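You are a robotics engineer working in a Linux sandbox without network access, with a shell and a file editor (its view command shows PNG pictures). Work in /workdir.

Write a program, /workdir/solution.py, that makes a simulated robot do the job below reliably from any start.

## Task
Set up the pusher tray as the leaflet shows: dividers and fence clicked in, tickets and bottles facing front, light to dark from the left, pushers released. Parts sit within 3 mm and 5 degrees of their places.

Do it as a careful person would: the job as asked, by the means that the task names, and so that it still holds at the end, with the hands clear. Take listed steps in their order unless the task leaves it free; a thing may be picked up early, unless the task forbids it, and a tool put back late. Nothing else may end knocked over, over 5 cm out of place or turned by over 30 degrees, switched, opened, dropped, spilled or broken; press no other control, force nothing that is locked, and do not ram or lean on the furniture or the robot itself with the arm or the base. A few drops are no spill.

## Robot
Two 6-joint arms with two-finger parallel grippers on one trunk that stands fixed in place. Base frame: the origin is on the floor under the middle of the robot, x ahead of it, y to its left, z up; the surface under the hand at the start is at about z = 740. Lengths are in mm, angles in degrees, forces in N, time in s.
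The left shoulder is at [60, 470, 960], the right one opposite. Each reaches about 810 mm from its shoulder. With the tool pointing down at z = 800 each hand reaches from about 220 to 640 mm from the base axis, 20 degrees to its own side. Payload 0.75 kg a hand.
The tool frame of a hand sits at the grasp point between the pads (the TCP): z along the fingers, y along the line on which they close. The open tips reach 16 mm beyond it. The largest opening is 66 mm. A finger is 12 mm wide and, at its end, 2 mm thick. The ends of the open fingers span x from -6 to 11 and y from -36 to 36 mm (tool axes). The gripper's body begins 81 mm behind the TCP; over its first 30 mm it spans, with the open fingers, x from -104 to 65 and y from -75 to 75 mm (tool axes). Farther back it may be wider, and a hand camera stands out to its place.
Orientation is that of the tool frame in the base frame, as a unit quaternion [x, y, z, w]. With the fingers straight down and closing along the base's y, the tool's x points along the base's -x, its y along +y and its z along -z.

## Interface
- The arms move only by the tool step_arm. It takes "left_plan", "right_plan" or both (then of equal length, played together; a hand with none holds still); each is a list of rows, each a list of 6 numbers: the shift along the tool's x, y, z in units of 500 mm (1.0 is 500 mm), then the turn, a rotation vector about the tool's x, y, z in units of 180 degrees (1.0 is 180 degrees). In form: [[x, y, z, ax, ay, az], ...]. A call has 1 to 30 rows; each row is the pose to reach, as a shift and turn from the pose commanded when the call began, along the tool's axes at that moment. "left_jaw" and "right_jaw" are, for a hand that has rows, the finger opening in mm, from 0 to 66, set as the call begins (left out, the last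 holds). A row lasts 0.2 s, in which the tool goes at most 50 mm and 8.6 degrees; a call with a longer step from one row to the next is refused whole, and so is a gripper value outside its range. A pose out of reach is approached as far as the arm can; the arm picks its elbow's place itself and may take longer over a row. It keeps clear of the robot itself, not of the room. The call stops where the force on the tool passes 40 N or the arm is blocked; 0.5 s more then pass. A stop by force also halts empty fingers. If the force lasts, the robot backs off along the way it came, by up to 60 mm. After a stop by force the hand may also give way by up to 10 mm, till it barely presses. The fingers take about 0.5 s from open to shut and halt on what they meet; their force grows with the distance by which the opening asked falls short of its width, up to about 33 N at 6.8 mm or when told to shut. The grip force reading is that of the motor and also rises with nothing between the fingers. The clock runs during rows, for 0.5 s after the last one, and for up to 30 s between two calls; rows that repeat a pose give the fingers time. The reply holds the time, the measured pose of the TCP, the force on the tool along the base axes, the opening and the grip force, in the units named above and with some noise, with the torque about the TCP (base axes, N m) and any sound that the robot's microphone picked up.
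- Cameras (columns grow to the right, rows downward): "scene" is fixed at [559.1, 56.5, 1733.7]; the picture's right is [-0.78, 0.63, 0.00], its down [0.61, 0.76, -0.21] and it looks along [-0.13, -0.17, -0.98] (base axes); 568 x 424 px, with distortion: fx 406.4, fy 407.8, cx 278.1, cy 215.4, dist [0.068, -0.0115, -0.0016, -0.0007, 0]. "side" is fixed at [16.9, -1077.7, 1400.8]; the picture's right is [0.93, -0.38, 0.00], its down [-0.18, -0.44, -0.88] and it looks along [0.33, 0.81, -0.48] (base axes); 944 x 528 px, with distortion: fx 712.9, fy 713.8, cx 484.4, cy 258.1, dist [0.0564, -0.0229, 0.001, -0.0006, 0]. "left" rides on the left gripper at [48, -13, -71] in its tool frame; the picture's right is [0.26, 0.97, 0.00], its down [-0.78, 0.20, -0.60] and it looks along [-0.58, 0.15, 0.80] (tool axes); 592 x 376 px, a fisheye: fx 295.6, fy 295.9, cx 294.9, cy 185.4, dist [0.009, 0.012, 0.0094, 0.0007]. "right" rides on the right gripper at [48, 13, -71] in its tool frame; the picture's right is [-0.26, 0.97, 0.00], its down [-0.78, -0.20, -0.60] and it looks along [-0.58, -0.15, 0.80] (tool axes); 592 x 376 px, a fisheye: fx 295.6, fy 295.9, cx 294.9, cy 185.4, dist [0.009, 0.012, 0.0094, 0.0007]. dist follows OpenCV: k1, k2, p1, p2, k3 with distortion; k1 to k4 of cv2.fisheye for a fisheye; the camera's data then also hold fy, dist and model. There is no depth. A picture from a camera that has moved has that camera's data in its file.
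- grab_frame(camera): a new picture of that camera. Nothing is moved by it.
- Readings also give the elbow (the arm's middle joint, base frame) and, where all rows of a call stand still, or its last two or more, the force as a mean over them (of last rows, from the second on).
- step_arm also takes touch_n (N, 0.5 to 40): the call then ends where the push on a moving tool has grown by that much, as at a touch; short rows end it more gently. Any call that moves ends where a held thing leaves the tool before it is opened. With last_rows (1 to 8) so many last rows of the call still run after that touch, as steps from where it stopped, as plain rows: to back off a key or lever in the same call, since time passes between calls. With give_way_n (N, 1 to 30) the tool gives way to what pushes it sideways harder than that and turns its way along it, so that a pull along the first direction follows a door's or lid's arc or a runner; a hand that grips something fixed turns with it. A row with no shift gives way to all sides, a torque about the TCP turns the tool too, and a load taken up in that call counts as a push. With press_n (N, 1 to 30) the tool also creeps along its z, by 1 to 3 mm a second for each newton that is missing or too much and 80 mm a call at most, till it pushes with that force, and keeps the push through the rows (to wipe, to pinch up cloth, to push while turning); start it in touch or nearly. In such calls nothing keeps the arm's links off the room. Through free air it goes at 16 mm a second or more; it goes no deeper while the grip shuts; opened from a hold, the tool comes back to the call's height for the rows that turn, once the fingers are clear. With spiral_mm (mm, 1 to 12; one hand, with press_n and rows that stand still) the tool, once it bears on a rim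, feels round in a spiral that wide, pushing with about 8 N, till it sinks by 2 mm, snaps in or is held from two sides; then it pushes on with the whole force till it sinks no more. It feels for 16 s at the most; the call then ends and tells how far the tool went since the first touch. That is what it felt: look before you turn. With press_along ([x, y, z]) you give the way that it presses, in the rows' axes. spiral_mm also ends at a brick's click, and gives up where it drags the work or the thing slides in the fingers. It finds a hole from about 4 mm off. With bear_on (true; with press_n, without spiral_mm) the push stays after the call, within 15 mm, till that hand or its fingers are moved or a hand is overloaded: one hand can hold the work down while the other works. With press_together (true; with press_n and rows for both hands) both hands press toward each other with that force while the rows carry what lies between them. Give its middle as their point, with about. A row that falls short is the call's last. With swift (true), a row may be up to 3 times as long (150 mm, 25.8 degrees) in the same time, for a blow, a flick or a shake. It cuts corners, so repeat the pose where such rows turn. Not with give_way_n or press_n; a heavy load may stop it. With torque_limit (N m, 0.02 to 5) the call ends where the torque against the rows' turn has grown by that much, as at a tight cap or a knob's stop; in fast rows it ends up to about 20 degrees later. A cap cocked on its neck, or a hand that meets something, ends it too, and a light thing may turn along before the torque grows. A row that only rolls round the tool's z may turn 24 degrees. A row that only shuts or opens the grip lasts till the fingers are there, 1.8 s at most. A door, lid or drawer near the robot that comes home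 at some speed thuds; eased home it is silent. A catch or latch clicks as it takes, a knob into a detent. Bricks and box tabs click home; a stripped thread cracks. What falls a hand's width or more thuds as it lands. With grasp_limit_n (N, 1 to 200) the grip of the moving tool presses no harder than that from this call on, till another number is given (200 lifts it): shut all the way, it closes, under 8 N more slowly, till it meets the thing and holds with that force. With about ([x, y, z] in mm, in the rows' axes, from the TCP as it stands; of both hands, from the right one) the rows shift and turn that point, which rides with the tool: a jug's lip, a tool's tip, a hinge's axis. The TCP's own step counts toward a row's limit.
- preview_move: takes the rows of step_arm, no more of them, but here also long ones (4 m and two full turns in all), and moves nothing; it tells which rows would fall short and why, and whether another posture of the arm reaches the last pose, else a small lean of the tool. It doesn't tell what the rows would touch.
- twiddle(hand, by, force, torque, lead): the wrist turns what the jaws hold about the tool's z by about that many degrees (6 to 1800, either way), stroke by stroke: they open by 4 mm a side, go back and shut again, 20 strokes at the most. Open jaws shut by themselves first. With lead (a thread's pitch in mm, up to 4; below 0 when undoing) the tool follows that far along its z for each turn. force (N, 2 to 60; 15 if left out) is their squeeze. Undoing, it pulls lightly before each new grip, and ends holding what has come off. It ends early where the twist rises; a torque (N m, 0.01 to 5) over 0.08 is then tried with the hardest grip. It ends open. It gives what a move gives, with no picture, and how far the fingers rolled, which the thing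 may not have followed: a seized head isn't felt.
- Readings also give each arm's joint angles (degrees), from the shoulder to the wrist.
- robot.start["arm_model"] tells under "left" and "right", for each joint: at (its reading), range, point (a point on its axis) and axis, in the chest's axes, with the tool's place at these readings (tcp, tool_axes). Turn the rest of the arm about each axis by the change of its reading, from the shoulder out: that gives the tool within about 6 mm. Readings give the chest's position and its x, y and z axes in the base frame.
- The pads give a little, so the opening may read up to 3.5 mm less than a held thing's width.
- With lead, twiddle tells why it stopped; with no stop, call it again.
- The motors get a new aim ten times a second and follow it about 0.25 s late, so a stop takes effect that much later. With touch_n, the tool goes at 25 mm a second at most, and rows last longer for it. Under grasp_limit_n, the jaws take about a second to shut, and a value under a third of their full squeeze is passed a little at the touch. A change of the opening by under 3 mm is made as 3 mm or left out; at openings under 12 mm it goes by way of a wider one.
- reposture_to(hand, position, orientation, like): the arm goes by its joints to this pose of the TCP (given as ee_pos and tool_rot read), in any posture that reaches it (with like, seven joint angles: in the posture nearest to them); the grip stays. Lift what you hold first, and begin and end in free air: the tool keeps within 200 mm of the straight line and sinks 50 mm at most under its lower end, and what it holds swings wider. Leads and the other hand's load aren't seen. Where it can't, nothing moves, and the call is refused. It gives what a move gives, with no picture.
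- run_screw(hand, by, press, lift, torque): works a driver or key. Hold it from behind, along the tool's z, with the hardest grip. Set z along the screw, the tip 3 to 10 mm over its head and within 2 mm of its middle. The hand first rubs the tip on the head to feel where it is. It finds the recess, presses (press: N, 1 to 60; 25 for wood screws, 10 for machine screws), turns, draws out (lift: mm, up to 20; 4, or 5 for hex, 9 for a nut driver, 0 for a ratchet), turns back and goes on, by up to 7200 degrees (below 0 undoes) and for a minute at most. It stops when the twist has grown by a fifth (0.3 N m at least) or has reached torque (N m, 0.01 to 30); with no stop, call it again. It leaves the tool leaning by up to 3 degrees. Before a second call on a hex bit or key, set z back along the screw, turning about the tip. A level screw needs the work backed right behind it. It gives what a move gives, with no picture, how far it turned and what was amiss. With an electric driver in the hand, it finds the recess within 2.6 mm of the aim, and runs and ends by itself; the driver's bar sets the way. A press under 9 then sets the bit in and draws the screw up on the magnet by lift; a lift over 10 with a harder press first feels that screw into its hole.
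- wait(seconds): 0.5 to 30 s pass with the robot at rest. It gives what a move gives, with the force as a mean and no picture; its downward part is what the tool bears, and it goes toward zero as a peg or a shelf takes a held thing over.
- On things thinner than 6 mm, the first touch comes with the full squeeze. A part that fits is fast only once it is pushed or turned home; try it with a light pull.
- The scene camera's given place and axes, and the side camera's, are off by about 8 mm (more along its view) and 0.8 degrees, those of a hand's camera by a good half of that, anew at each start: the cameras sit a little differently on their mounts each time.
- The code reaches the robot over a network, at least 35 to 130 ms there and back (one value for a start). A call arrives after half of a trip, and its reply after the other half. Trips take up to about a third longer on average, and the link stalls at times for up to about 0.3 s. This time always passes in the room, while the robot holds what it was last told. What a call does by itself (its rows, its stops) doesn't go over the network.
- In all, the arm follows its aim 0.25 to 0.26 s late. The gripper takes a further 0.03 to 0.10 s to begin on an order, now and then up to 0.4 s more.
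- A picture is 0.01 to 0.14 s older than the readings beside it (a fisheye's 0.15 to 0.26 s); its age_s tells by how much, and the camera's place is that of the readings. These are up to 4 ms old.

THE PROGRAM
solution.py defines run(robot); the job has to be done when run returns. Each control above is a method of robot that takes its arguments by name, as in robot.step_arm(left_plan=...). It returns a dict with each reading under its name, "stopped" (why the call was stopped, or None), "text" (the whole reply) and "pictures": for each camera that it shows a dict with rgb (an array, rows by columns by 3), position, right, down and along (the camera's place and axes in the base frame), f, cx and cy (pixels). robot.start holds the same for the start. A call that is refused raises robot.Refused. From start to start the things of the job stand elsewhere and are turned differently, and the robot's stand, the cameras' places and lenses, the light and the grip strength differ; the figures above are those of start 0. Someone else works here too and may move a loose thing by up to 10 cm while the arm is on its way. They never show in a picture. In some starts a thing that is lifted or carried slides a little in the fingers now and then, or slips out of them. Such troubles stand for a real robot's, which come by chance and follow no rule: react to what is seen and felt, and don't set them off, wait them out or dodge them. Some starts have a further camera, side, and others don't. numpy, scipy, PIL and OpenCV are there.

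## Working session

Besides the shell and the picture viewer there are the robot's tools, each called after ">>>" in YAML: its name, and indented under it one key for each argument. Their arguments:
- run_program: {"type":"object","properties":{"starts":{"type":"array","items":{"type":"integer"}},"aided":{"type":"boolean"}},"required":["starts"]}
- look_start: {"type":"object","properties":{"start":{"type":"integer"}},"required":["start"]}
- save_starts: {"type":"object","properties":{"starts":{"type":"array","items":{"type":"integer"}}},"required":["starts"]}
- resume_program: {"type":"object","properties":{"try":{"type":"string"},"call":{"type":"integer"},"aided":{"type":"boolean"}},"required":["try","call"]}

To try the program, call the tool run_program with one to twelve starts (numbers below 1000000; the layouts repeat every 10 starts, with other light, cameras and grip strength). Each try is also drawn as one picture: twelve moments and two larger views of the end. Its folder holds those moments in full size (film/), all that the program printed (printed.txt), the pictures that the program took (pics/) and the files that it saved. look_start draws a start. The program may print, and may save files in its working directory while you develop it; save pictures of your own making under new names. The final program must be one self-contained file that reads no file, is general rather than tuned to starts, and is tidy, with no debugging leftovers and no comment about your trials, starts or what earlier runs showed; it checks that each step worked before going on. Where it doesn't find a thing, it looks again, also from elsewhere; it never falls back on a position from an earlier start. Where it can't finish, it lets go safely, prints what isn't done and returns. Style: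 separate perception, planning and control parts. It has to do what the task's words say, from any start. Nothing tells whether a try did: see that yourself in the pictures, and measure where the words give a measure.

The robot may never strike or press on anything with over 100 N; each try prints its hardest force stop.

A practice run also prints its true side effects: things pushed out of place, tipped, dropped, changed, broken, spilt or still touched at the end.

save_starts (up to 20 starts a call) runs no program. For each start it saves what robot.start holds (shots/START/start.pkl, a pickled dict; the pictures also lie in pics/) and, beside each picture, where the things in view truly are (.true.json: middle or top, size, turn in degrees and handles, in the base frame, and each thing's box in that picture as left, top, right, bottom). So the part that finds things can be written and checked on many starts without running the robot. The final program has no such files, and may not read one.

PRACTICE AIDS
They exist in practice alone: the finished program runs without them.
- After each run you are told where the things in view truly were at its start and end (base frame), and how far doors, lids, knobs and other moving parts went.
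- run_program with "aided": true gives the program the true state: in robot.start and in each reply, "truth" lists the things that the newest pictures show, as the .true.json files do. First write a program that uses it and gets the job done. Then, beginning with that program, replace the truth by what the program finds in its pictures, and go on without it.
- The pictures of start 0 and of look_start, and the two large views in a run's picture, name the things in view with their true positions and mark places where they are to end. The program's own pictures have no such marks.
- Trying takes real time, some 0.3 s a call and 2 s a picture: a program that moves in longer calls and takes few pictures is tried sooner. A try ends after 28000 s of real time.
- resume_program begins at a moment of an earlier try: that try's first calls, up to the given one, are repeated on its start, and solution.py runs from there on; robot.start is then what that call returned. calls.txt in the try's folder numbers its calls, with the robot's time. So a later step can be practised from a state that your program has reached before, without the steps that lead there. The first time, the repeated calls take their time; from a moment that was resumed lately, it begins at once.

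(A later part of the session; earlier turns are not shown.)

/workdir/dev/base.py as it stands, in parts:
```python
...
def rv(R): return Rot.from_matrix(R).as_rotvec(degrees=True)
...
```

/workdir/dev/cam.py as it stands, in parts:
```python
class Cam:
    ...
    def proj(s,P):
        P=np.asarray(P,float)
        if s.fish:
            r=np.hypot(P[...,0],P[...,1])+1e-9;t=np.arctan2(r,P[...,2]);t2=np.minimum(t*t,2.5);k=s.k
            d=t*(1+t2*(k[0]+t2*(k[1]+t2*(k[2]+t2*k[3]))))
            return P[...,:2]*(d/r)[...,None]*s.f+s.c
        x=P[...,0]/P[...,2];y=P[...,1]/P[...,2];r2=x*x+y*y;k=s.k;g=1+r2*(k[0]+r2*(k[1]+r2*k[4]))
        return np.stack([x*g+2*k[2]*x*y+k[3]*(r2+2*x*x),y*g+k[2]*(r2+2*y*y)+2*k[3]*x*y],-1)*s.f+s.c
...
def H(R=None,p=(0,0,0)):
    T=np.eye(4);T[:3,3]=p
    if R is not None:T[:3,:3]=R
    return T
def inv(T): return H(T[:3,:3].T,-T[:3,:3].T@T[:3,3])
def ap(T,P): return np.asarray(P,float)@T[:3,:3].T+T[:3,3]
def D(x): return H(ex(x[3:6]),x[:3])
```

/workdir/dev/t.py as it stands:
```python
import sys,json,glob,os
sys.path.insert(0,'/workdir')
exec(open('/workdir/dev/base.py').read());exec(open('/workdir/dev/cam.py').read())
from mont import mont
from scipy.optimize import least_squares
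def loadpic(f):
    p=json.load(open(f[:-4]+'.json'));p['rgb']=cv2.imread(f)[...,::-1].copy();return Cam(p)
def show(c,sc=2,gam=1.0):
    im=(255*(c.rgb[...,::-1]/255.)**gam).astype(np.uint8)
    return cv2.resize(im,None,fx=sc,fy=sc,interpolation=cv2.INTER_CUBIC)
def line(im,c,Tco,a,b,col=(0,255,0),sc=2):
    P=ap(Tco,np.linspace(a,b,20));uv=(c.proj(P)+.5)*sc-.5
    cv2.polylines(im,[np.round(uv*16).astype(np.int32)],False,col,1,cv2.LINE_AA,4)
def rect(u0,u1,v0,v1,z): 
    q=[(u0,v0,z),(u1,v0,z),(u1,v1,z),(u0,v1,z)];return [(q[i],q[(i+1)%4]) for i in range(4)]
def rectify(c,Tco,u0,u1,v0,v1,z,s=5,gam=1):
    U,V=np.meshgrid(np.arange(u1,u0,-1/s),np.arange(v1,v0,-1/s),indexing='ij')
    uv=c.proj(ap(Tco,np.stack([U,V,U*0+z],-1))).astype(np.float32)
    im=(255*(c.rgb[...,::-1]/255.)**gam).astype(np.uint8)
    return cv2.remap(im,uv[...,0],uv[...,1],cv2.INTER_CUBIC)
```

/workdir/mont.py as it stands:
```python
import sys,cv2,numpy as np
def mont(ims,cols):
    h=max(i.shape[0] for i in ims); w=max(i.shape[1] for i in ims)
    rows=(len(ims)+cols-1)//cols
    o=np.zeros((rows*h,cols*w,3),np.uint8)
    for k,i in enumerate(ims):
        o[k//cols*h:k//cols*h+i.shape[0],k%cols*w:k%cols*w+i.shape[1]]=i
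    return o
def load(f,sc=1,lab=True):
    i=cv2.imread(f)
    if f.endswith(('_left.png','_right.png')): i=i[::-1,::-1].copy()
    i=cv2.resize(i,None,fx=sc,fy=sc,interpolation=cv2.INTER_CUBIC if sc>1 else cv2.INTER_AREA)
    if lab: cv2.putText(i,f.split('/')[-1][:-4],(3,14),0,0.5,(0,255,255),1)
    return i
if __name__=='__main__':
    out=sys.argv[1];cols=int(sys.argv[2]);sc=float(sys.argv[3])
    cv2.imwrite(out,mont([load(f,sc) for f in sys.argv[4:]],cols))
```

>>> run_program:
  starts: [0,1,2]
  aided: true

```text
start 0: the program ran to its end; ended at 344 s after 255 calls; force stops 0; side effects: none; picture: runs/004_start0/film.png
truly, at the start (base frame, mm): pusher tray middle [392.0, -78.0, 749.0], turned -89.0 degrees; ivory price ticket middle [304.0, 185.0, 766.0], turned -102.0 degrees; flat ivory foundation bottle middle [321.0, -238.0, 787.0], turned -72.0 degrees; flat ivory foundation bottle middle [421.0, -391.0, 787.0], turned -77.0 degrees; flat ivory foundation bottle middle [468.0, -303.0, 787.0], turned -112.0 degrees; tan price ticket middle [290.0, 117.0, 766.0], turned -102.0 degrees; flat tan foundation bottle middle [316.0, -303.0, 787.0], turned -100.0 degrees; flat tan foundation bottle middle [377.0, -241.0, 787.0], turned -86.0 degrees; flat tan foundation bottle middle [591.0, -313.0, 787.0], turned -78.0 degrees; cocoa price ticket middle [319.0, 254.0, 766.0], turned -102.0 degrees; flat cocoa foundation bottle middle [332.0, -377.0, 787.0], turned -74.0 degrees; flat cocoa foundation bottle middle [380.0, -310.0, 787.0], turned -77.0 degrees; flat cocoa foundation bottle middle [554.0, -189.0, 787.0], turned -91.0 degrees; lane divider middle [514.0, 277.0, 759.0], turned -67.0 degrees; lane divider middle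 [507.0, 207.0, 759.0], turned -84.0 degrees; lane divider middle [492.0, 149.0, 759.0], turned -95.0 degrees
truly, at the end (base frame, mm): pusher tray middle [392.0, -78.0, 749.0], turned -89.0 degrees; ivory price ticket middle [304.0, 185.0, 766.0], turned -102.0 degrees; flat ivory foundation bottle middle [321.0, -238.0, 787.0], turned -72.0 degrees; flat ivory foundation bottle middle [421.0, -391.0, 787.0], turned -77.0 degrees; flat ivory foundation bottle middle [468.0, -303.0, 787.0], turned -112.0 degrees; tan price ticket middle [290.0, 117.0, 766.0], turned -102.0 degrees; flat tan foundation bottle middle [316.0, -303.0, 787.0], turned -100.0 degrees; flat tan foundation bottle middle [377.0, -241.0, 787.0], turned -86.0 degrees; flat tan foundation bottle middle [591.0, -313.0, 787.0], turned -78.0 degrees; cocoa price ticket middle [319.0, 254.0, 766.0], turned -102.0 degrees; flat cocoa foundation bottle middle [332.0, -377.0, 787.0], turned -74.0 degrees; flat cocoa foundation bottle middle [380.0, -310.0, 787.0], turned -77.0 degrees; flat cocoa foundation bottle middle [554.0, -189.0, 787.0], turned -91.0 degrees; lane divider middle [514.0, 277.0, 759.0], turned -67.0 degrees; lane divider middle [507.0, 207.0, 759.0], turned -84.0 degrees; lane divider middle [492.0, 149.0, 759.0], turned -95.0 degrees
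.5] None [-0.1, 1.3, 2.8] 66.0
right cmd [362. -90. 840.] err [-33.1 -37.7   4.4] [-6.5 -4.6 37.9] None [0.3, 1.8, 3.2] 66.0
right cmd [362. -89. 840.] err [-33.3 -39.1   3.7] [-6.5 -4.4 37.8] None [0.0, -0.4, 4.0] 66.0
right cmd [362. -88. 840.] err [-33.4 -40.3   2.9] [-6.5 -4.3 37.7] None [-1.5, -3.0, 2.1] 66.0
right cmd [362. -87. 840.] err [-33.6 -41.9   2.5] [-6.8 -4.1 37.6] None [-2.5, -4.3, 1.4] 66.0
right cmd [362. -86. 840.] err [-33.9 -43.    1.2] [-6.9 -4.1 37.6] None [-1.5, -5.4, 1.2] 66.0
right cmd [362. -87. 840.] err [-33.9 -41.9   1.1] [-6.9 -4.1 37.6] None [-0.5, -0.4, 2.1] 66.0
right cmd [362. -88. 840.] err [-33.8 -40.8   1. ] [-6.8 -4.1 37.6] None [-0.1, 0.4, 2.1] 66.0
right cmd [362. -89. 840.] err [-33.8 -39.9   0.8] [-6.9 -4.1 37.5] None [1.9, 3.6, -0.2] 66.0
right cmd [362. -90. 840.] err [-33.8 -38.9   0.7] [-6.8 -4.1 37.6] None [2.4, 4.6, 1.5] 66.0
right cmd [362. -91. 840.] err [-33.2 -38.6   0.8] [-6.9 -4.1 37.5] None [2.2, 4.2, -0.5] 66.0
right cmd [362. -92. 840.] err [-32.6 -38.2   0.7] [-6.9 -4.1 37.4] None [2.8, 4.7, 0.1] 66.0
right cmd [364. -92. 840.] err [-34.1 -38.7   0.7] [-6.9 -4.  37.4] None [-1.8, -2.2, 0.3] 66.0
right cmd [366. -92. 840.] err [-36.1 -38.8   1.1] [-7.  -3.9 37.5] None [-5.4, -7.2, 0.3] 66.0
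right cmd [368. -92. 840.] err [-36.3 -38.3   1. ] [-7.1 -3.9 37.5] None [-5.6, -8.5, 0.9] 66.0
right cmd [366. -92. 840.] err [-34. -38.   1.] [-6.9 -4.  37.5] None [-0.5, 0.6, 1.4] 66.0
right cmd [364. -92. 840.] err [-32.3 -38.8  -0.3] [-6.9 -4.  37.5] None [3.5, 5.4, 0.3] 66.0
right cmd [362. -92. 840.] err [-31.6 -40.6  -1.5] [-7.1 -3.7 37.5] None [4.2, 7.1, -1.7] 66.0
right cmd [360. -92. 840.] err [-31.  -42.7  -3.8] [-7.2 -3.4 37.6] None [7.1, 7.7, -2.1] 66.0
right cmd [360. -92. 844.] err [-31.9 -43.9  -6. ] [-7.5 -3.3 37.5] None [3.8, 4.6, -4.0] 66.0
right cmd [360. -92. 848.] err [-32.  -45.   -6.3] [-7.6 -3.3 37.4] None [3.2, 3.7, -4.9] 66.0
right cmd [360. -92. 852.] err [-33.5 -46.   -7.9] [-7.8 -2.8 37.4] None [0.1, 0.6, -6.0] 66.0
right cmd [360. -92. 856.] err [-33.8 -46.4  -8. ] [-7.8 -2.8 37.4] None [0.7, 0.5, -5.3] 66.0
right cmd [360. -92. 852.] err [-32.8 -44.6  -3.6] [-7.6 -3.3 37.2] None [-0.2, 0.1, -2.2] 66.0
right cmd [360. -92. 848.] err [-31.7 -42.6   0.7] [-7.1 -3.7 37.4] None [0.5, 1.4, -0.5] 66.0
right cmd [360. -92. 844.] err [-31.  -40.7   4. ] [-6.8 -4.2 37.5] None [1.7, 0.9, 1.4] 66.0
right cmd [360. -92. 840.] err [-30.1 -39.3   6.2] [-6.5 -4.4 37.5] None [0.2, 1.2, 3.6] 66.0

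start 1: the program ran to its end; ended at 329 s after 254 calls; force stops 0; side effects: none; picture: runs/004_start1/film.png
truly, at the start (base frame, mm): pusher tray middle [400.0, -94.0, 749.0], turned -91.0 degrees; ivory price ticket middle [275.0, 124.0, 766.0], turned -89.0 degrees; flat ivory foundation bottle middle [328.0, -238.0, 787.0], turned -90.0 degrees; flat ivory foundation bottle middle [414.0, -375.0, 787.0], turned -122.0 degrees; flat ivory foundation bottle middle [469.0, -305.0, 787.0], turned -82.0 degrees; tan price ticket middle [276.0, 54.0, 766.0], turned -89.0 degrees; flat tan foundation bottle middle [270.0, -233.0, 787.0], turned -82.0 degrees; flat tan foundation bottle middle [401.0, -229.0, 787.0], turned -79.0 degrees; flat tan foundation bottle middle [514.0, -396.0, 787.0], turned -90.0 degrees; cocoa price ticket middle [274.0, 194.0, 766.0], turned -89.0 degrees; flat cocoa foundation bottle middle [326.0, -333.0, 787.0], turned -106.0 degrees; flat cocoa foundation bottle middle [385.0, -299.0, 787.0], turned -80.0 degrees; flat cocoa foundation bottle middle [518.0, -233.0, 787.0], turned -83.0 degrees; lane divider middle [542.0, 259.0, 759.0], turned -88.0 degrees; lane divider middle [597.0, 192.0, 759.0], turned -96.0 degrees; lane divider middle [547.0, 145.0, 759.0], turned -92.0 degrees
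truly, at the end (base frame, mm): pusher tray middle [400.0, -94.0, 749.0], turned -91.0 degrees; ivory price ticket middle [275.0, 124.0, 766.0], turned -89.0 degrees; flat ivory foundation bottle middle [328.0, -238.0, 787.0], turned -90.0 degrees; flat ivory foundation bottle middle [414.0, -375.0, 787.0], turned -122.0 degrees; flat ivory foundation bottle middle [469.0, -305.0, 787.0], turned -82.0 degrees; tan price ticket middle [276.0, 54.0, 766.0], turned -89.0 degrees; flat tan foundation bottle middle [270.0, -233.0, 787.0], turned -82.0 degrees; flat tan foundation bottle middle [401.0, -229.0, 787.0], turned -79.0 degrees; flat tan foundation bottle middle [514.0, -396.0, 787.0], turned -90.0 degrees; cocoa price ticket middle [274.0, 194.0, 766.0], turned -89.0 degrees; flat cocoa foundation bottle middle [326.0, -333.0, 787.0], turned -106.0 degrees; flat cocoa foundation bottle middle [385.0, -299.0, 787.0], turned -80.0 degrees; flat cocoa foundation bottle middle [518.0, -233.0, 787.0], turned -83.0 degrees; lane divider middle [542.0, 259.0, 759.0], turned -88.0 degrees; lane divider middle [597.0, 192.0, 759.0], turned -96.0 degrees; lane divider middle [547.0, 145.0, 759.0], turned -92.0 degrees
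 -41.4] None [1.4, 0.7, 3.7] 66.0
right cmd [370. -90. 840.] err [32.5 11.5 14.8] [ -6.  -12.9  38.3] None [0.5, 0.5, 3.9] 66.0
right cmd [370. -89. 840.] err [32.4 10.2 14.3] [ -6.  -12.9  38.1] None [0.0, 0.6, 3.1] 66.0
right cmd [370. -88. 840.] err [32.4  9.  13.7] [ -6.  -12.9  37.8] None [0.2, -0.4, 4.0] 66.0
right cmd [370. -87. 840.] err [32.3  7.8 13.5] [ -6.1 -12.8  37.8] None [0.0, -0.9, 3.2] 66.0
right cmd [370. -86. 840.] err [32.2  6.7 13.2] [ -6.1 -12.7  37.8] None [-0.6, -0.7, 2.6] 66.0
right cmd [370. -87. 840.] err [32.1  7.6 12.9] [ -6.1 -12.7  37.8] None [2.2, 1.8, 2.9] 66.0
right cmd [370. -88. 840.] err [32.   8.5 12.7] [ -6.1 -12.9  37.8] None [0.8, 0.7, 1.5] 66.0
right cmd [370. -89. 840.] err [31.9  9.5 11.5] [ -6.1 -12.8  37.9] None [2.0, 3.3, 2.3] 66.0
right cmd [370. -90. 840.] err [31.8 10.3 11.3] [ -6.1 -12.8  37.9] None [2.0, 4.2, 1.5] 66.0
right cmd [370. -91. 840.] err [31.   9.8  9.8] [ -6.2 -12.5  37.9] None [2.9, 3.7, 0.5] 66.0
right cmd [370. -92. 840.] err [31.5 10.1  9.6] [ -6.2 -12.5  37.8] None [2.2, 4.1, 1.4] 66.0
right cmd [372. -92. 840.] err [30.   8.7  9.7] [ -6.4 -12.4  37.8] None [-4.8, -5.1, 0.3] 66.0
right cmd [374. -92. 840.] err [29.3 10.  11.1] [ -6.4 -12.5  37.8] None [-8.4, -8.6, 0.3] 66.0
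right cmd [376. -92. 840.] err [29.1 11.1 10.5] [ -6.4 -12.4  37.8] None [-7.2, -9.2, 1.9] 66.0
right cmd [374. -92. 840.] err [31.4 11.4 10.6] [ -6.4 -12.5  37.8] None [-0.4, 0.8, 2.0] 66.0
right cmd [372. -92. 840.] err [32.  10.3  8. ] [ -6.4 -12.4  37.9] None [3.3, 5.1, 0.9] 66.0
right cmd [370. -92. 840.] err [33.3  9.2  6.2] [ -6.6 -12.2  38. ] None [5.9, 6.5, -1.3] 66.0
right cmd [368. -92. 840.] err [33.1  6.4  2.4] [ -6.8 -11.8  38. ] None [8.0, 10.2, -2.4] 66.0
right cmd [368. -92. 844.] err [32.9  5.8  0. ] [ -6.9 -11.7  38. ] None [6.4, 7.6, -4.0] 66.0
right cmd [368. -92. 848.] err [32.2  4.6 -0.4] [ -7.  -11.6  38. ] None [4.4, 5.2, -4.0] 66.0
right cmd [368. -92. 852.] err [31.9  4.1 -0.1] [ -7.  -11.6  37.9] None [6.3, 7.2, -4.2] 66.0
right cmd [368. -92. 856.] err [30.9  2.9 -1.7] [ -7.1 -11.5  37.8] None [3.7, 3.4, -5.0] 66.0
right cmd [368. -92. 852.] err [31.5  4.1  2.5] [ -7.  -11.7  37.8] None [2.6, 2.1, -1.8] 66.0
right cmd [368. -92. 848.] err [32.6  5.6  6.9] [ -6.7 -12.2  37.8] None [1.7, 2.8, 0.3] 66.0
right cmd [368. -92. 844.] err [33.3  6.9 10.7] [ -6.3 -12.5  37.9] None [0.3, -0.3, 2.2] 66.0
right cmd [368. -92. 840.] err [34.1  7.7 13.3] [ -6.2 -12.6  37.9] None [-1.6, -1.6, 3.4] 66.0

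start 2: the program ran to its end; ended at 286 s after 248 calls; force stops 0; side effects: none; picture: runs/004_start2/film.png
truly, at the start (base frame, mm): pusher tray middle [441.0, -39.0, 749.0], turned -89.0 degrees; ivory price ticket middle [284.0, 122.0, 766.0], turned -88.0 degrees; flat ivory foundation bottle middle [343.0, -189.0, 787.0], turned -115.0 degrees; flat ivory foundation bottle middle [438.0, -403.0, 787.0], turned -74.0 degrees; flat ivory foundation bottle middle [597.0, -312.0, 787.0], turned -103.0 degrees; tan price ticket middle [287.0, 52.0, 766.0], turned -88.0 degrees; flat tan foundation bottle middle [306.0, -275.0, 787.0], turned -59.0 degrees; flat tan foundation bottle middle [402.0, -215.0, 787.0], turned -75.0 degrees; flat tan foundation bottle middle [476.0, -296.0, 787.0], turned -86.0 degrees; cocoa price ticket middle [281.0, 192.0, 766.0], turned -88.0 degrees; flat cocoa foundation bottle middle [281.0, -351.0, 787.0], turned -104.0 degrees; flat cocoa foundation bottle middle [400.0, -312.0, 787.0], turned -92.0 degrees; flat cocoa foundation bottle middle [529.0, -194.0, 787.0], turned -99.0 degrees; lane divider middle [516.0, 264.0, 759.0], turned -77.0 degrees; lane divider middle [560.0, 188.0, 759.0], turned -93.0 degrees; lane divider middle [496.0, 140.0, 759.0], turned -86.0 degrees
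truly, at the end (base frame, mm): pusher tray middle [441.0, -39.0, 749.0], turned -89.0 degrees; ivory price ticket middle [284.0, 122.0, 766.0], turned -88.0 degrees; flat ivory foundation bottle middle [343.0, -189.0, 787.0], turned -115.0 degrees; flat ivory foundation bottle middle [438.0, -403.0, 787.0], turned -74.0 degrees; flat ivory foundation bottle middle [597.0, -312.0, 787.0], turned -103.0 degrees; tan price ticket middle [287.0, 52.0, 766.0], turned -88.0 degrees; flat tan foundation bottle middle [306.0, -275.0, 787.0], turned -59.0 degrees; flat tan foundation bottle middle [402.0, -215.0, 787.0], turned -75.0 degrees; flat tan foundation bottle middle [476.0, -296.0, 787.0], turned -86.0 degrees; cocoa price ticket middle [281.0, 192.0, 766.0], turned -88.0 degrees; flat cocoa foundation bottle middle [281.0, -351.0, 787.0], turned -104.0 degrees; flat cocoa foundation bottle middle [400.0, -312.0, 787.0], turned -92.0 degrees; flat cocoa foundation bottle middle [529.0, -194.0, 787.0], turned -99.0 degrees; lane divider middle [516.0, 264.0, 759.0], turned -77.0 degrees; lane divider middle [560.0, 188.0, 759.0], turned -93.0 degrees; lane divider middle [496.0, 140.0, 759.0], turned -86.0 degrees
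6.6, 2.4] 65.8
right cmd [411. -90. 840.] err [-95.1 -68.6  43.6] [ 3.3  8.1 31.8] None [0.5, 0.0, 2.3] 66.0
right cmd [411. -89. 840.] err [-96.1 -69.4  42.4] [ 3.   8.4 32. ] None [-1.6, -3.2, 0.9] 66.0
right cmd [411. -88. 840.] err [-96.2 -70.4  42. ] [ 3.   8.5 32. ] None [-3.2, -5.1, 0.6] 66.0
right cmd [411. -87. 840.] err [-96.9 -70.9  40.8] [ 3.   8.6 32. ] None [-3.1, -5.1, 0.1] 66.0
right cmd [411. -86. 840.] err [-97.6 -71.3  41.1] [ 3.   8.6 32.2] None [-3.2, -5.0, 0.9] 66.0
right cmd [411. -87. 840.] err [-97.6 -70.1  41.1] [ 3.   8.6 32.2] None [-3.5, -4.8, 0.5] 66.0
right cmd [411. -88. 840.] err [-97.6 -69.   41. ] [ 3.   8.6 32.2] None [-2.4, -4.2, 0.4] 66.0
right cmd [411. -89. 840.] err [-97.6 -68.   41. ] [ 3.   8.6 32.2] None [-2.8, -2.8, 2.3] 66.0
right cmd [411. -90. 840.] err [-97.5 -67.   40.9] [ 3.   8.6 32.2] None [-1.0, 0.5, 1.6] 66.0
right cmd [411. -91. 840.] err [-97.4 -65.9  40.8] [ 3.1  8.5 32.4] None [-1.3, -0.6, 1.1] 66.0
right cmd [411. -92. 840.] err [-97.1 -65.3  40.7] [ 3.1  8.5 32.4] None [-0.5, 1.6, 0.6] 66.0
right cmd [413. -92. 840.] err [-98.8 -65.8  39. ] [ 2.9  8.7 32.4] None [-6.6, -6.1, 0.6] 66.0
right cmd [415. -92. 840.] err [-99.7 -65.4  39.1] [ 2.9  8.7 32.4] None [-6.5, -5.5, 0.1] 66.0
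right cmd [417. -92. 840.] err [-100.2  -63.8   38.7] [ 3.   8.7 32.4] None [-6.8, -5.4, -0.1] 66.0
right cmd [415. -92. 840.] err [-98.  -63.6  38.7] [ 3.   8.7 32.4] None [-0.2, 1.8, 1.2] 66.0
right cmd [413. -92. 840.] err [-96.1 -64.1  38.3] [ 3.   8.7 32.4] None [2.3, 4.7, 0.7] 66.0
right cmd [411. -92. 840.] err [-95.9 -66.2  35.8] [ 2.9  9.  32.3] None [4.3, 4.9, -0.8] 66.0
right cmd [409. -92. 840.] err [-95.4 -67.6  33.9] [ 2.7  9.2 32.3] None [5.9, 5.3, -0.8] 66.0
right cmd [409. -92. 844.] err [-96.2 -68.5  31.6] [ 2.6  9.4 32.3] None [2.9, 4.3, -3.1] 66.0
right cmd [409. -92. 848.] err [-97.3 -69.6  30.3] [ 2.4  9.6 32.3] None [1.0, 2.5, -4.2] 66.0
right cmd [409. -92. 852.] err [-98.2 -70.3  30.1] [ 2.3  9.9 32.5] None [-0.2, -0.7, -5.0] 66.0
right cmd [409. -92. 856.] err [-97.7 -70.1  29.7] [ 2.3  9.9 32.5] None [-0.3, 0.5, -4.3] 66.0
right cmd [409. -92. 852.] err [-97.1 -69.2  33.9] [ 2.6  9.7 32.5] None [-0.4, 1.3, -1.9] 66.0
right cmd [409. -92. 848.] err [-95.2 -67.7  37.6] [ 2.8  9.1 32.3] None [-0.2, 1.8, 0.7] 66.0
right cmd [409. -92. 844.] err [-94.2 -66.8  40.5] [ 3.1  8.5 32.4] None [2.1, 2.6, 2.1] 66.0
right cmd [409. -92. 840.] err [-94.3 -67.2  42.4] [ 3.1  8.2 32.3] None [0.4, 1.1, 3.2] 66.0
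```

```bash
cd /workdir && cat > dev/a4.py <<'E'
exec(open('/workdir/dev/t.py').read())
st,LOG=pickle.load(open('runs/004_start0/log.pkl','rb'))
prev={'left':0,'right':0}
for e in LOG:
    if e[0]=='move':
        _,h,p,R,o=e
        m=Rot.from_quat(o[h+'_tool_rot']).as_matrix();a=np.linalg.norm(rv(m@R.T))
        if abs(a-prev[h])>3: print(h,a,o[h+'_joint angles'],[l for l in o['text'].split('\n') if not l.startswith(('left_','right_','chest','truth','time'))],list(k for k in o if not k.startswith(('left_','right_'))))
        prev[h]=a
# zero-pose geometry
for h in('left','right'):
    m=st['arm_model'][h];P=np.array(m['point']);print(h,[np.linalg.norm(P[a]-P[b]).round(2) for a,b in((1,3),(3,4),(3,5),(5,6))],np.linalg.norm(P[5]-m['tcp']))
    d=P[3]-P[1];print(np.degrees(np.arctan2(np.hypot(*d[:2]),d[2]))-m['at'][1]);d=P[5]-P[3];print(np.degrees(np.arctan2(np.hypot(*d[:2]),d[2]))-m['at'][1]-m['at'][3])
E
python3 dev/a4.py; P=runs/004_start0/pics; F=($(ls $P/*_right.png | tail -n +2)); python3 mont.py v/a.png 2 1.5 ${F[0]} ${F[2]} ${F[4]} ${F[6]}
```

```text
left 37.645729557169545 [43.5, 35.3, 0.0, 70.5, 22.1, 69.5, 175.1] ['left hand out of reach, approached as far as the arm can: row 21 (row 21: joint 6 at its end (1 is at the shoulder); short by 7.0 mm and 4.0 degrees)', "left joints allow a turn about the tool's z of: [350.0, 0.0]"] ['stopped', 'text', 'time_s', 'left hand out of reach, approached as far as the arm can', "left joints allow a turn about the tool's z of", 'chest position', 'chest axes', 'truth']
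left 34.146798746568635 [42.3, 26.4, 0.0, 90.0, 24.9, 42.4, -175.1] ['left hand out of reach, approached as far as the arm can: row 12 (row 12: joint 6 at its end (1 is at the shoulder); short by 3.0 mm and 3.0 degrees)', "left joints allow a turn about the tool's z of: [0.0, -350.0]"] ['stopped', 'text', 'time_s', 'left hand out of reach, approached as far as the arm can', "left joints allow a turn about the tool's z of", 'chest position', 'chest axes', 'truth']
right 41.939750410726155 [44.3, 15.6, 0.0, 108.3, 5.6, 33.2, 171.5] ['right hand out of reach, approached as far as the arm can: row 20 (row 20: joint 6 at its end (1 is at the shoulder); short by 1.0 mm and 3.0 degrees)', "right joints allow a turn about the tool's z of: [0.0, -350.0]"] ['stopped', 'text', 'time_s', 'right hand out of reach, approached as far as the arm can', "right joints allow a turn about the tool's z of", 'chest position', 'chest axes', 'truth']
right 37.25648016485384 [41.9, 14.7, 0.0, 96.2, -8.0, 69.0, 8.1] ["right joints allow a turn about the tool's z of: [160.0, -180.0]"] ['stopped', 'text', 'time_s', "right joints allow a turn about the tool's z of", 'chest position', 'chest axes', 'truth']
left [np.float64(305.84), np.float64(200.0), np.float64(299.98), np.float64(104.82)] 199.74759072389335
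11.23083900287293
-0.004277355672215322
right [np.float64(305.87), np.float64(199.97), np.float64(299.98), np.float64(104.73)] 199.74631410867136
11.230631929967181
0.00045772346075523274
```

View /workdir/v/a.png

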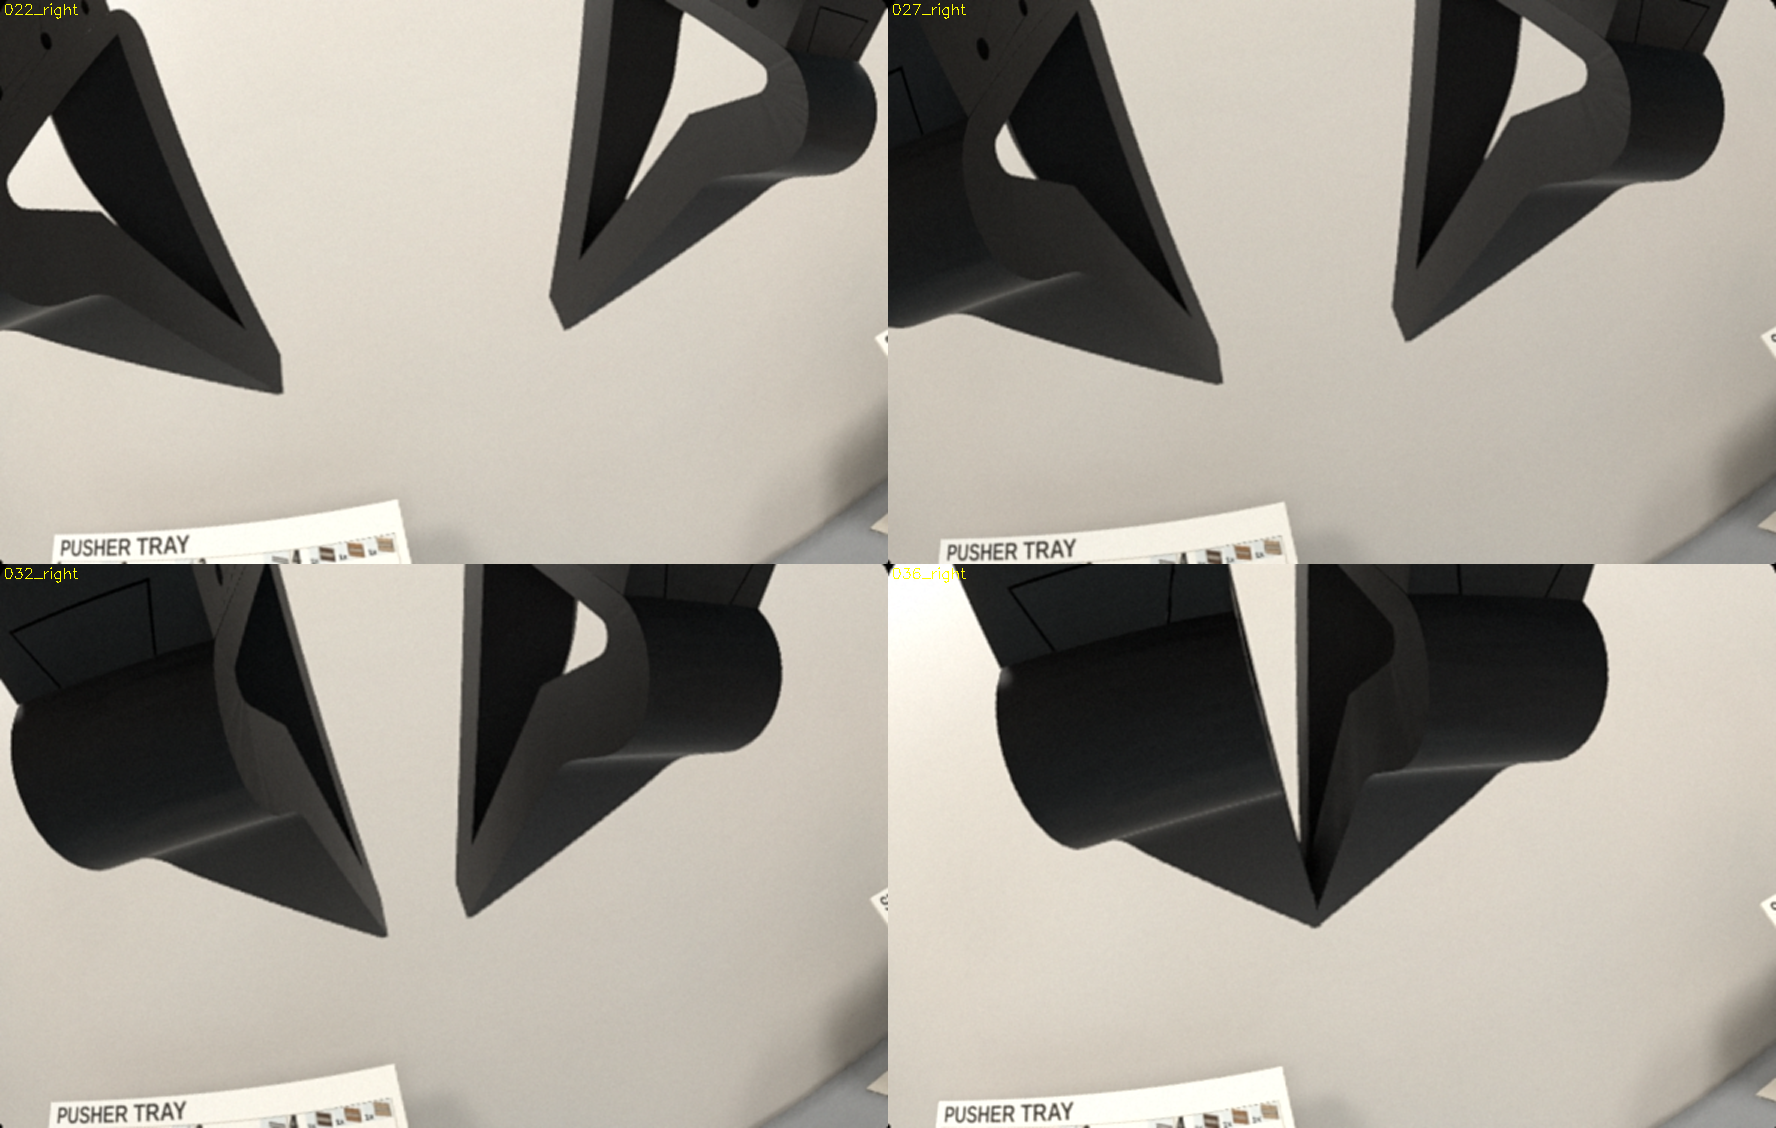

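```bash
cd /workdir && cat >> dev/t.py <<'E'
def nominal_mount(h):
    s=1 if h=='left' else -1
    # mean of stated mounts
    return MOUNT[h]
def _mounts():
    out={}
    for h in('left','right'):
        Rs=[];ps=[]
        for s in range(20):
            st=pickle.load(open(f'/workdir/shots/{s}/start.pkl','rb'));c=Cam(st['pictures'][h])
            X=inv(H(Rot.from_quat(st[h+'_tool_rot']).as_matrix(),st[h+'_ee_pos']))@c.T;Rs.append(X[:3,:3]);ps.append(X[:3,3])
        out[h]=H(Rot.from_matrix(Rs).mean().as_matrix(),np.median(ps,0))
    return out
def unm(p,ox,oy,sc=1.5): 
    p=(np.array(p,float)-(ox,oy)+.5)/sc-.5; return np.array([591,375])-p
def samp(img,uv):
    uv=np.asarray(uv,np.float32);sh=uv.shape[:-1]
    from scipy.ndimage import map_coordinates
    return map_coordinates(img,[uv[...,1].ravel(),uv[...,0].ravel()],order=1,mode='nearest').reshape(sh)
E
cat > dev/a5.py <<'E'
exec(open('/workdir/dev/t.py').read())
for r in range(3):
  st,LOG=pickle.load(open(f'runs/004_start{r}/log.pkl','rb'))
  for h in('left','right'):
    Xs=[]
    for e in LOG:
        if e[0]=='pic' and e[1]==h:
            o=e[4];c=Cam(e[3]);Xs.append(inv(H(Rot.from_quat(o[h+'_tool_rot']).as_matrix(),o[h+'_ee_pos']))@c.T)
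    Xs=np.array(Xs);print(r,h,Xs[:,:3,3].mean(0),Xs[:,:3,3].std(0),Rot.from_matrix(Xs[:,:3,:3]).mean().as_rotvec(degrees=True),[e[4][h+'_gripper_width'] for e in LOG if e[0]=='pic' and e[1]==h and e[2]=='finger'])
M=_mounts();np.set_printoptions(precision=4);print(M)
st,LOG=pickle.load(open(f'runs/004_start0/log.pkl','rb'))
pics=[e for e in LOG if e[0]=='pic' and e[1]=='right' and e[2]=='finger']
c=Cam(pics[0][3]);W=[e[4]['right_gripper_width'] for e in pics]
obs={'tipnear':[(0,1,(283,394)),(2,1,(1222,384)),(4,1,(387,937)),(0,-1,(566,330)),(2,-1,(1408,342)),(4,-1,(469,917))],
'tipfar':[(0,1,(281,355)),(2,1,(1218,346)),(4,1,(381,900)),(0,-1,(550,296)),(2,-1,(1392,306)),(4,-1,(456,881))],
'lowend':[(0,1,(15,329)),(2,1,(955,314)),(4,1,(152,857)),(6,1,(1115,839)),(0,-1,(790,179)),(2,-1,(1636,182)),(4,-1,(682,756)),(6,-1,(1515,766))],
'knuckletop':[(0,-1,(851,57)),(2,-1,(1703,53)),(4,-1,(758,607)),(6,-1,(1583,600)),(4,1,(20,705)),(6,1,(1003,667))],
'knuckleout':[(0,-1,(877,110)),(2,-1,(1725,110)),(4,-1,(782,670)),(6,-1,(1608,665)),(4,1,(11,745)),(6,1,(996,715))],
'knucklebot':[(0,-1,(835,174)),(2,-1,(1680,180)),(4,-1,(735,750)),(6,-1,(1558,761)),(4,1,(100,870)),(6,1,(1080,849))],
'wincorner':[(0,1,(101,212)),(2,1,(1073,185)),(4,1,(287,725)),(0,-1,(689,115)),(2,-1,(1511,117)),(4,-1,(540,686))],
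'innertop':[(0,1,(120,35)),(2,1,(1078,11))],
'winlow':[(0,1,(244,327)),(2,1,(1189,315)),(4,1,(362,868)),(0,-1,(580,260)),(2,-1,(1416,269)),(4,-1,(472,845))]}
off={0:(0,0),2:(888,0),4:(0,564),6:(888,564)};names=list(obs)
def res(x):
    X=inv(M['right']@D(x[:6]));r=[x[:3]/4,x[3:6]/.5]
    for i,n in enumerate(names):
        P=x[6+3*i:9+3*i]
        for k,sg,uv in obs[n]: r.append((c.proj(ap(X,[P[0],sg*(P[1]+W[k]/2),P[2]]))-unm(uv,*off[k]))/(1 if n.startswith(('tip','win')) else 4))
    return np.concatenate(r)
r=least_squares(res,np.r_[np.zeros(6),np.tile([0,5,-10.],len(names))]);np.set_printoptions(precision=2)
print(r.x[:6],np.abs(r.fun).max());[print(n,r.x[6+3*i:9+3*i]) for i,n in enumerate(names)]
E
python3 dev/a5.py
```

```text
0 left [ 48.04 -12.38 -70.76] [0.23 0.45 0.21] [-31.11 -23.98  72.36] [66.0, 54.0, 42.0, 30.0, 18.0, 6.0, 0.0]
0 right [ 48.46  12.92 -71.05] [0.34 0.31 0.26] [-25.62 -33.3  100.76] [66.0, 54.0, 42.0, 30.0, 18.0, 6.0, 0.0]
1 left [ 47.71 -12.96 -70.53] [0.43 0.29 0.22] [-31.2  -24.    72.46] [66.0, 54.0, 42.0, 30.0, 18.0, 6.0, 0.0]
1 right [ 47.76  13.15 -70.76] [0.47 0.41 0.21] [-25.71 -33.42 100.79] [66.0, 54.0, 42.0, 30.0, 18.0, 6.0, 0.0]
2 left [ 46.19 -11.87 -67.78] [0.43 0.56 0.28] [-31.15 -23.97  72.43] [66.0, 54.0, 42.0, 30.0, 18.0, 6.0, 0.0]
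2 right [ 47.81  12.43 -70.84] [0.4  0.71 0.34] [-25.65 -33.39 100.79] [66.0, 54.0, 42.0, 30.0, 18.0, 6.0, 0.0]
{'left': array([[  0.2562,  -0.7757,  -0.5767,  47.7115],
       [  0.9666,   0.2056,   0.1529, -12.5574],
       [ -0.    ,  -0.5966,   0.8025, -70.7017],
       [  0.    ,   0.    ,   0.    ,   1.    ]]), 'right': array([[ -0.2566,  -0.7752,  -0.5772,  48.2712],
       [  0.9665,  -0.2058,  -0.1533,  12.6114],
       [  0.0001,  -0.5972,   0.8021, -70.8405],
       [  0.    ,   0.    ,   0.    ,   1.    ]])}
[-4.77  1.02  0.76 -0.05  0.12 -0.49] 3.415029224814319
tipnear [ 5.23  0.2  16.53]
tipfar [-4.44 -0.17 16.16]
lowend [ 17.23  23.11 -37.13]
knuckletop [ 15.95  25.92 -58.05]
knuckleout [ 22.35  24.52 -56.02]
knucklebot [ 23.14  23.77 -43.39]
wincorner [  7.16   5.94 -42.41]
innertop [-21.52   7.42 -54.29]
winlow [-1.55  2.01 -1.18]
```

```bash
cd /workdir && cat > dev/a6.py <<'E'
exec(open('/workdir/dev/t.py').read())
for s in range(20):
    st=pickle.load(open(f'shots/{s}/start.pkl','rb'))
    o=[]
    for h in('left','right'):
        m=st['arm_model'][h];P=np.array(m['point']);A=np.array(m['tool_axes']);c=Cam(st['pictures'][h])
        X=inv(H(Rot.from_quat(st[h+'_tool_rot']).as_matrix(),st[h+'_ee_pos']))@c.T
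        o.append(f"{(A@(m['tcp']-P[5])).round(1)} {(np.array(m['tcp'])+st['chest position']-st[h+'_ee_pos']).round(1)} {X[:3,3].round(1)}")
    if s<8:print(s,*o)
M=_mounts()
from scipy.ndimage import gaussian_filter
def find_edges(img,uv,n,rng,pol):
    t=np.arange(-rng,rng+.01,.5);pr=samp(img,uv[:,None]+n[:,None]*t[None,:,None])
    g=(pr[:,2:]-pr[:,:-2])*pol[:,None];k=np.clip(g.argmax(1),1,g.shape[1]-2);i=np.arange(len(k))
    a,b,c=g[i,k-1],g[i,k],g[i,k+1];off=np.clip(.5*(a-c)/np.minimum(a-2*b+c,-1e-6),-1,1)
    return t[k+1]+off*.5,b
V0=np.array([[5.2,.2,16.5],[-4.4,-.2,16.2],[9.2,7.8,-1.4],[13.2,15.5,-19.2],[16.5,21.5,-34],[-11,2.2,-6],[-17.5,4.6,-28],[-23,6.6,-46]])
SEG=[(0,1,(0,-1,0)),(0,2,(1,1,1)),(2,3,(1,1,1)),(3,4,(1,1,1)),(1,5,(0,-1,0)),(5,6,(0,-1,0)),(6,7,(0,-1,0))]
def pts(V,w):
    P=[];Tn=[];O=[]
    for sg in(1,-1):
        Q=V*[1,sg,1]+[0,sg*w/2,0]
        for a,b,o in SEG:
            f=np.linspace(.15,.85,8) if (a,b)==(0,1) else np.linspace(.15 if a<2 else .04,.96,12)
            P.append(Q[a]+f[:,None]*(Q[b]-Q[a]));Tn.append(np.tile((Q[b]-Q[a])/np.linalg.norm(Q[b]-Q[a]),(len(f),1)));O.append(np.tile(np.array(o)*[1,sg,1],(len(f),1)))
    return np.concatenate(P),np.concatenate(Tn),np.concatenate(O)
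data=[];keys=[]
for r in range(3):
  st,LOG=pickle.load(open(f'runs/004_start{r}/log.pkl','rb'))
  for h in('left','right'):
    keys.append(h)
    for e in [e for e in LOG if e[0]=='pic' and e[1]==h and e[2]=='finger'][:4]:
        c=Cam(e[3]);data.append((len(keys)-1,c,gaussian_filter(c.rgb.mean(2),.7),e[4][h+'_gripper_width']))
for s in range(3,20):
    st=pickle.load(open(f'shots/{s}/start.pkl','rb'))
    for h in('left','right'):
        keys.append(h);c=Cam(st['pictures'][h]);data.append((len(keys)-1,c,gaussian_filter(np.minimum(c.rgb.mean(2),120),.7),66.))
nk=len(keys);x=np.r_[np.zeros(6*nk),V0.ravel()]
from scipy.sparse import lil_matrix
for it,rng in enumerate([25,20,12,6,3,2,2,2]):
    V=x[6*nk:].reshape(-1,3);ob=[]
    for k,c,img,w in data:
        X=inv(M[keys[k]]@D(x[6*k:6*k+6]));P,Tn,O=pts(V,w);uv=c.proj(ap(X,P));t=c.proj(ap(X,P+.1*Tn))-uv;n=np.c_[-t[:,1],t[:,0]];n/=np.linalg.norm(n,axis=1)[:,None]
        n*=np.sign(((c.proj(ap(X,P+.1*O))-uv)*n).sum(1))[:,None]
        d,g=find_edges(img,uv,n,rng,np.ones(len(n)));ok=(g>8)&(uv>3).all(1)&(uv<[588,372]).all(1)
        ob.append((ok,n[ok],(uv+n*d[:,None])[ok]))
    def res(x):
        V=x[6*nk:].reshape(-1,3);r=[];cache={}
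        for (k,c,img,w),(ok,n,tg) in zip(data,ob):
            if w not in cache: cache[w]=pts(V,w)[0]
            r.append(((c.proj(ap(inv(M[keys[k]]@D(x[6*k:6*k+6])),cache[w][ok]))-tg)*n).sum(1)*(1 if k<6 else .3))
        r.append((x[:6*nk].reshape(-1,6)/[6,6,6,1,1,1]).ravel()*.5);r.append((V-V0).ravel()*(.02 if it>2 else 3))
        return np.concatenate(r)
    N=len(res(x));S=lil_matrix((N,len(x)));i=0
    for (k,*_),(ok,n,tg) in zip(data,ob): S[i:i+len(n),6*k:6*k+6]=1;S[i:i+len(n),6*nk:]=1;i+=len(n)
    for j in range(len(x)):S[i+j,j]=1
    from scipy.optimize._numdiff import approx_derivative
    for _ in range(3):
        r=res(x);J=approx_derivative(res,x,method='2-point',abs_step=1e-4,sparsity=S).toarray();wt=1/(1+(r/(rng/6))**2);wt[i:]=1
        x=x-np.linalg.solve(J.T@(J*wt[:,None]),J.T@(r*wt))
    print(it,np.median(np.abs(r[:sum(len(o[1]) for o in ob[:24])])))
print(x[6*nk:].reshape(-1,3));E=x[:6*nk].reshape(-1,6);print(E[:10]);print(E.mean(0),E.std(0))
pickle.dump((M,x[6*nk:].reshape(-1,3),E),open('dev/finger.pkl','wb'))
ims=[]
for k,c,img,w in [data[4],data[11]]:
    im=show(c,1.5);uv=(c.proj(ap(inv(M[keys[k]]@D(E[k])),pts(x[6*nk:].reshape(-1,3),w)[0]))+.5)*1.5-.5
    for p in uv: cv2.circle(im,tuple(np.round(p).astype(int)),1,(0,0,255),-1)
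    ims.append(im[::-1,::-1])
cv2.imwrite('v/a.png',mont(ims,2))
E
time python3 dev/a6.py
```

```text
0 [  0.   -0.1 199.8] [ 0.  -0.1  0. ] [ 47.6 -12.5 -70.9] [  0.1   0.1 199.8] [-0.2  0.1  0. ] [ 48.8  12.8 -70.7]
1 [  0.1  -0.  199.7] [ 0.1  0.2 -0.3] [ 47.5 -13.4 -70.7] [  0.1  -0.  199.8] [ 0.2  0.1 -0.1] [ 47.6  13.5 -70.9]
2 [  0.    0.  199.7] [ 0.3  0.1 -0.2] [ 46.5 -12.6 -67.7] [  0.1   0.  199.7] [-0.1  0.2  0.1] [ 47.6  12.5 -70.8]
3 [  0.1  -0.  199.7] [-0.2  0.1  0.1] [ 48.5 -12.7 -71. ] [  0.1  -0.  199.7] [-0.2  0.1 -0.1] [ 47.4  12.6 -70.7]
4 [  0.1   0.  199.8] [-0.2  0.1  0. ] [ 48.9 -12.5 -71. ] [  0.1  -0.  199.7] [-0.2  0.   0. ] [ 47.9  11.8 -70.7]
5 [  0.   -0.  199.7] [ 0.  -0.1  0. ] [ 47.5 -13.1 -70.7] [  0.    0.  199.7] [ 0.  -0.1  0. ] [ 48.3  13.3 -71.1]
6 [  0.1  -0.  199.8] [ 0.5  0.2 -0.2] [ 47.4 -12.3 -70.5] [  0.    0.  199.7] [ 0.3  0.2 -0.2] [ 48.8  12.6 -71. ]
7 [  0.1   0.  199.8] [0.2 0.1 0. ] [ 47.9 -12.5 -70.7] [  0.1  -0.1 199.7] [-0.2  0.4 -0.2] [ 48.8  12.4 -70.6]
0 0.25069238747481526
1 0.1347841815959149
2 0.11704562463289547
3 0.12217536034518539
4 0.11088551887914963
5 0.10261449434403516
6 0.09745575639809265
7 0.10154917137980328
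[[  7.59   0.07  16.42]
 [ -2.1   -0.1   16.01]
 [  7.26   1.79  17.07]
 [ 13.68  14.94 -13.82]
 [ 19.53  27.21 -41.87]
 [ -6.6    1.17   3.74]
 [-16.46   3.96 -23.74]
 [-24.17   6.17 -45.16]]
[[  2.05   3.26  -7.03  -0.17  -0.26  -0.3 ]
 [ -4.93  -0.43  -1.55   0.17  -0.22  -0.35]
 [ -3.37   0.07   3.25   0.2    0.42  -0.03]
 [  1.7   -0.9    8.91   0.1    0.01   0.38]
 [ -4.02  -2.16 -11.12   0.38   0.36  -0.41]
 [  0.46   3.39   0.62   0.41   0.09  -0.18]
 [ -2.11   0.88  -1.87   0.07   0.13   0.05]
 [ -0.33   4.28   7.14  -0.53   0.34   0.45]
 [  0.6   -1.68  -2.82   0.47   0.26  -0.05]
 [  3.23  -0.03  -0.88  -0.56  -0.83   0.01]]
[ 0.33  0.09  0.01 -0.03  0.12 -0.02] [2.53 2.33 4.82 0.29 0.32 0.29]
real	0m7.221s
user	0m9.582s
sys	0m0.479s
```

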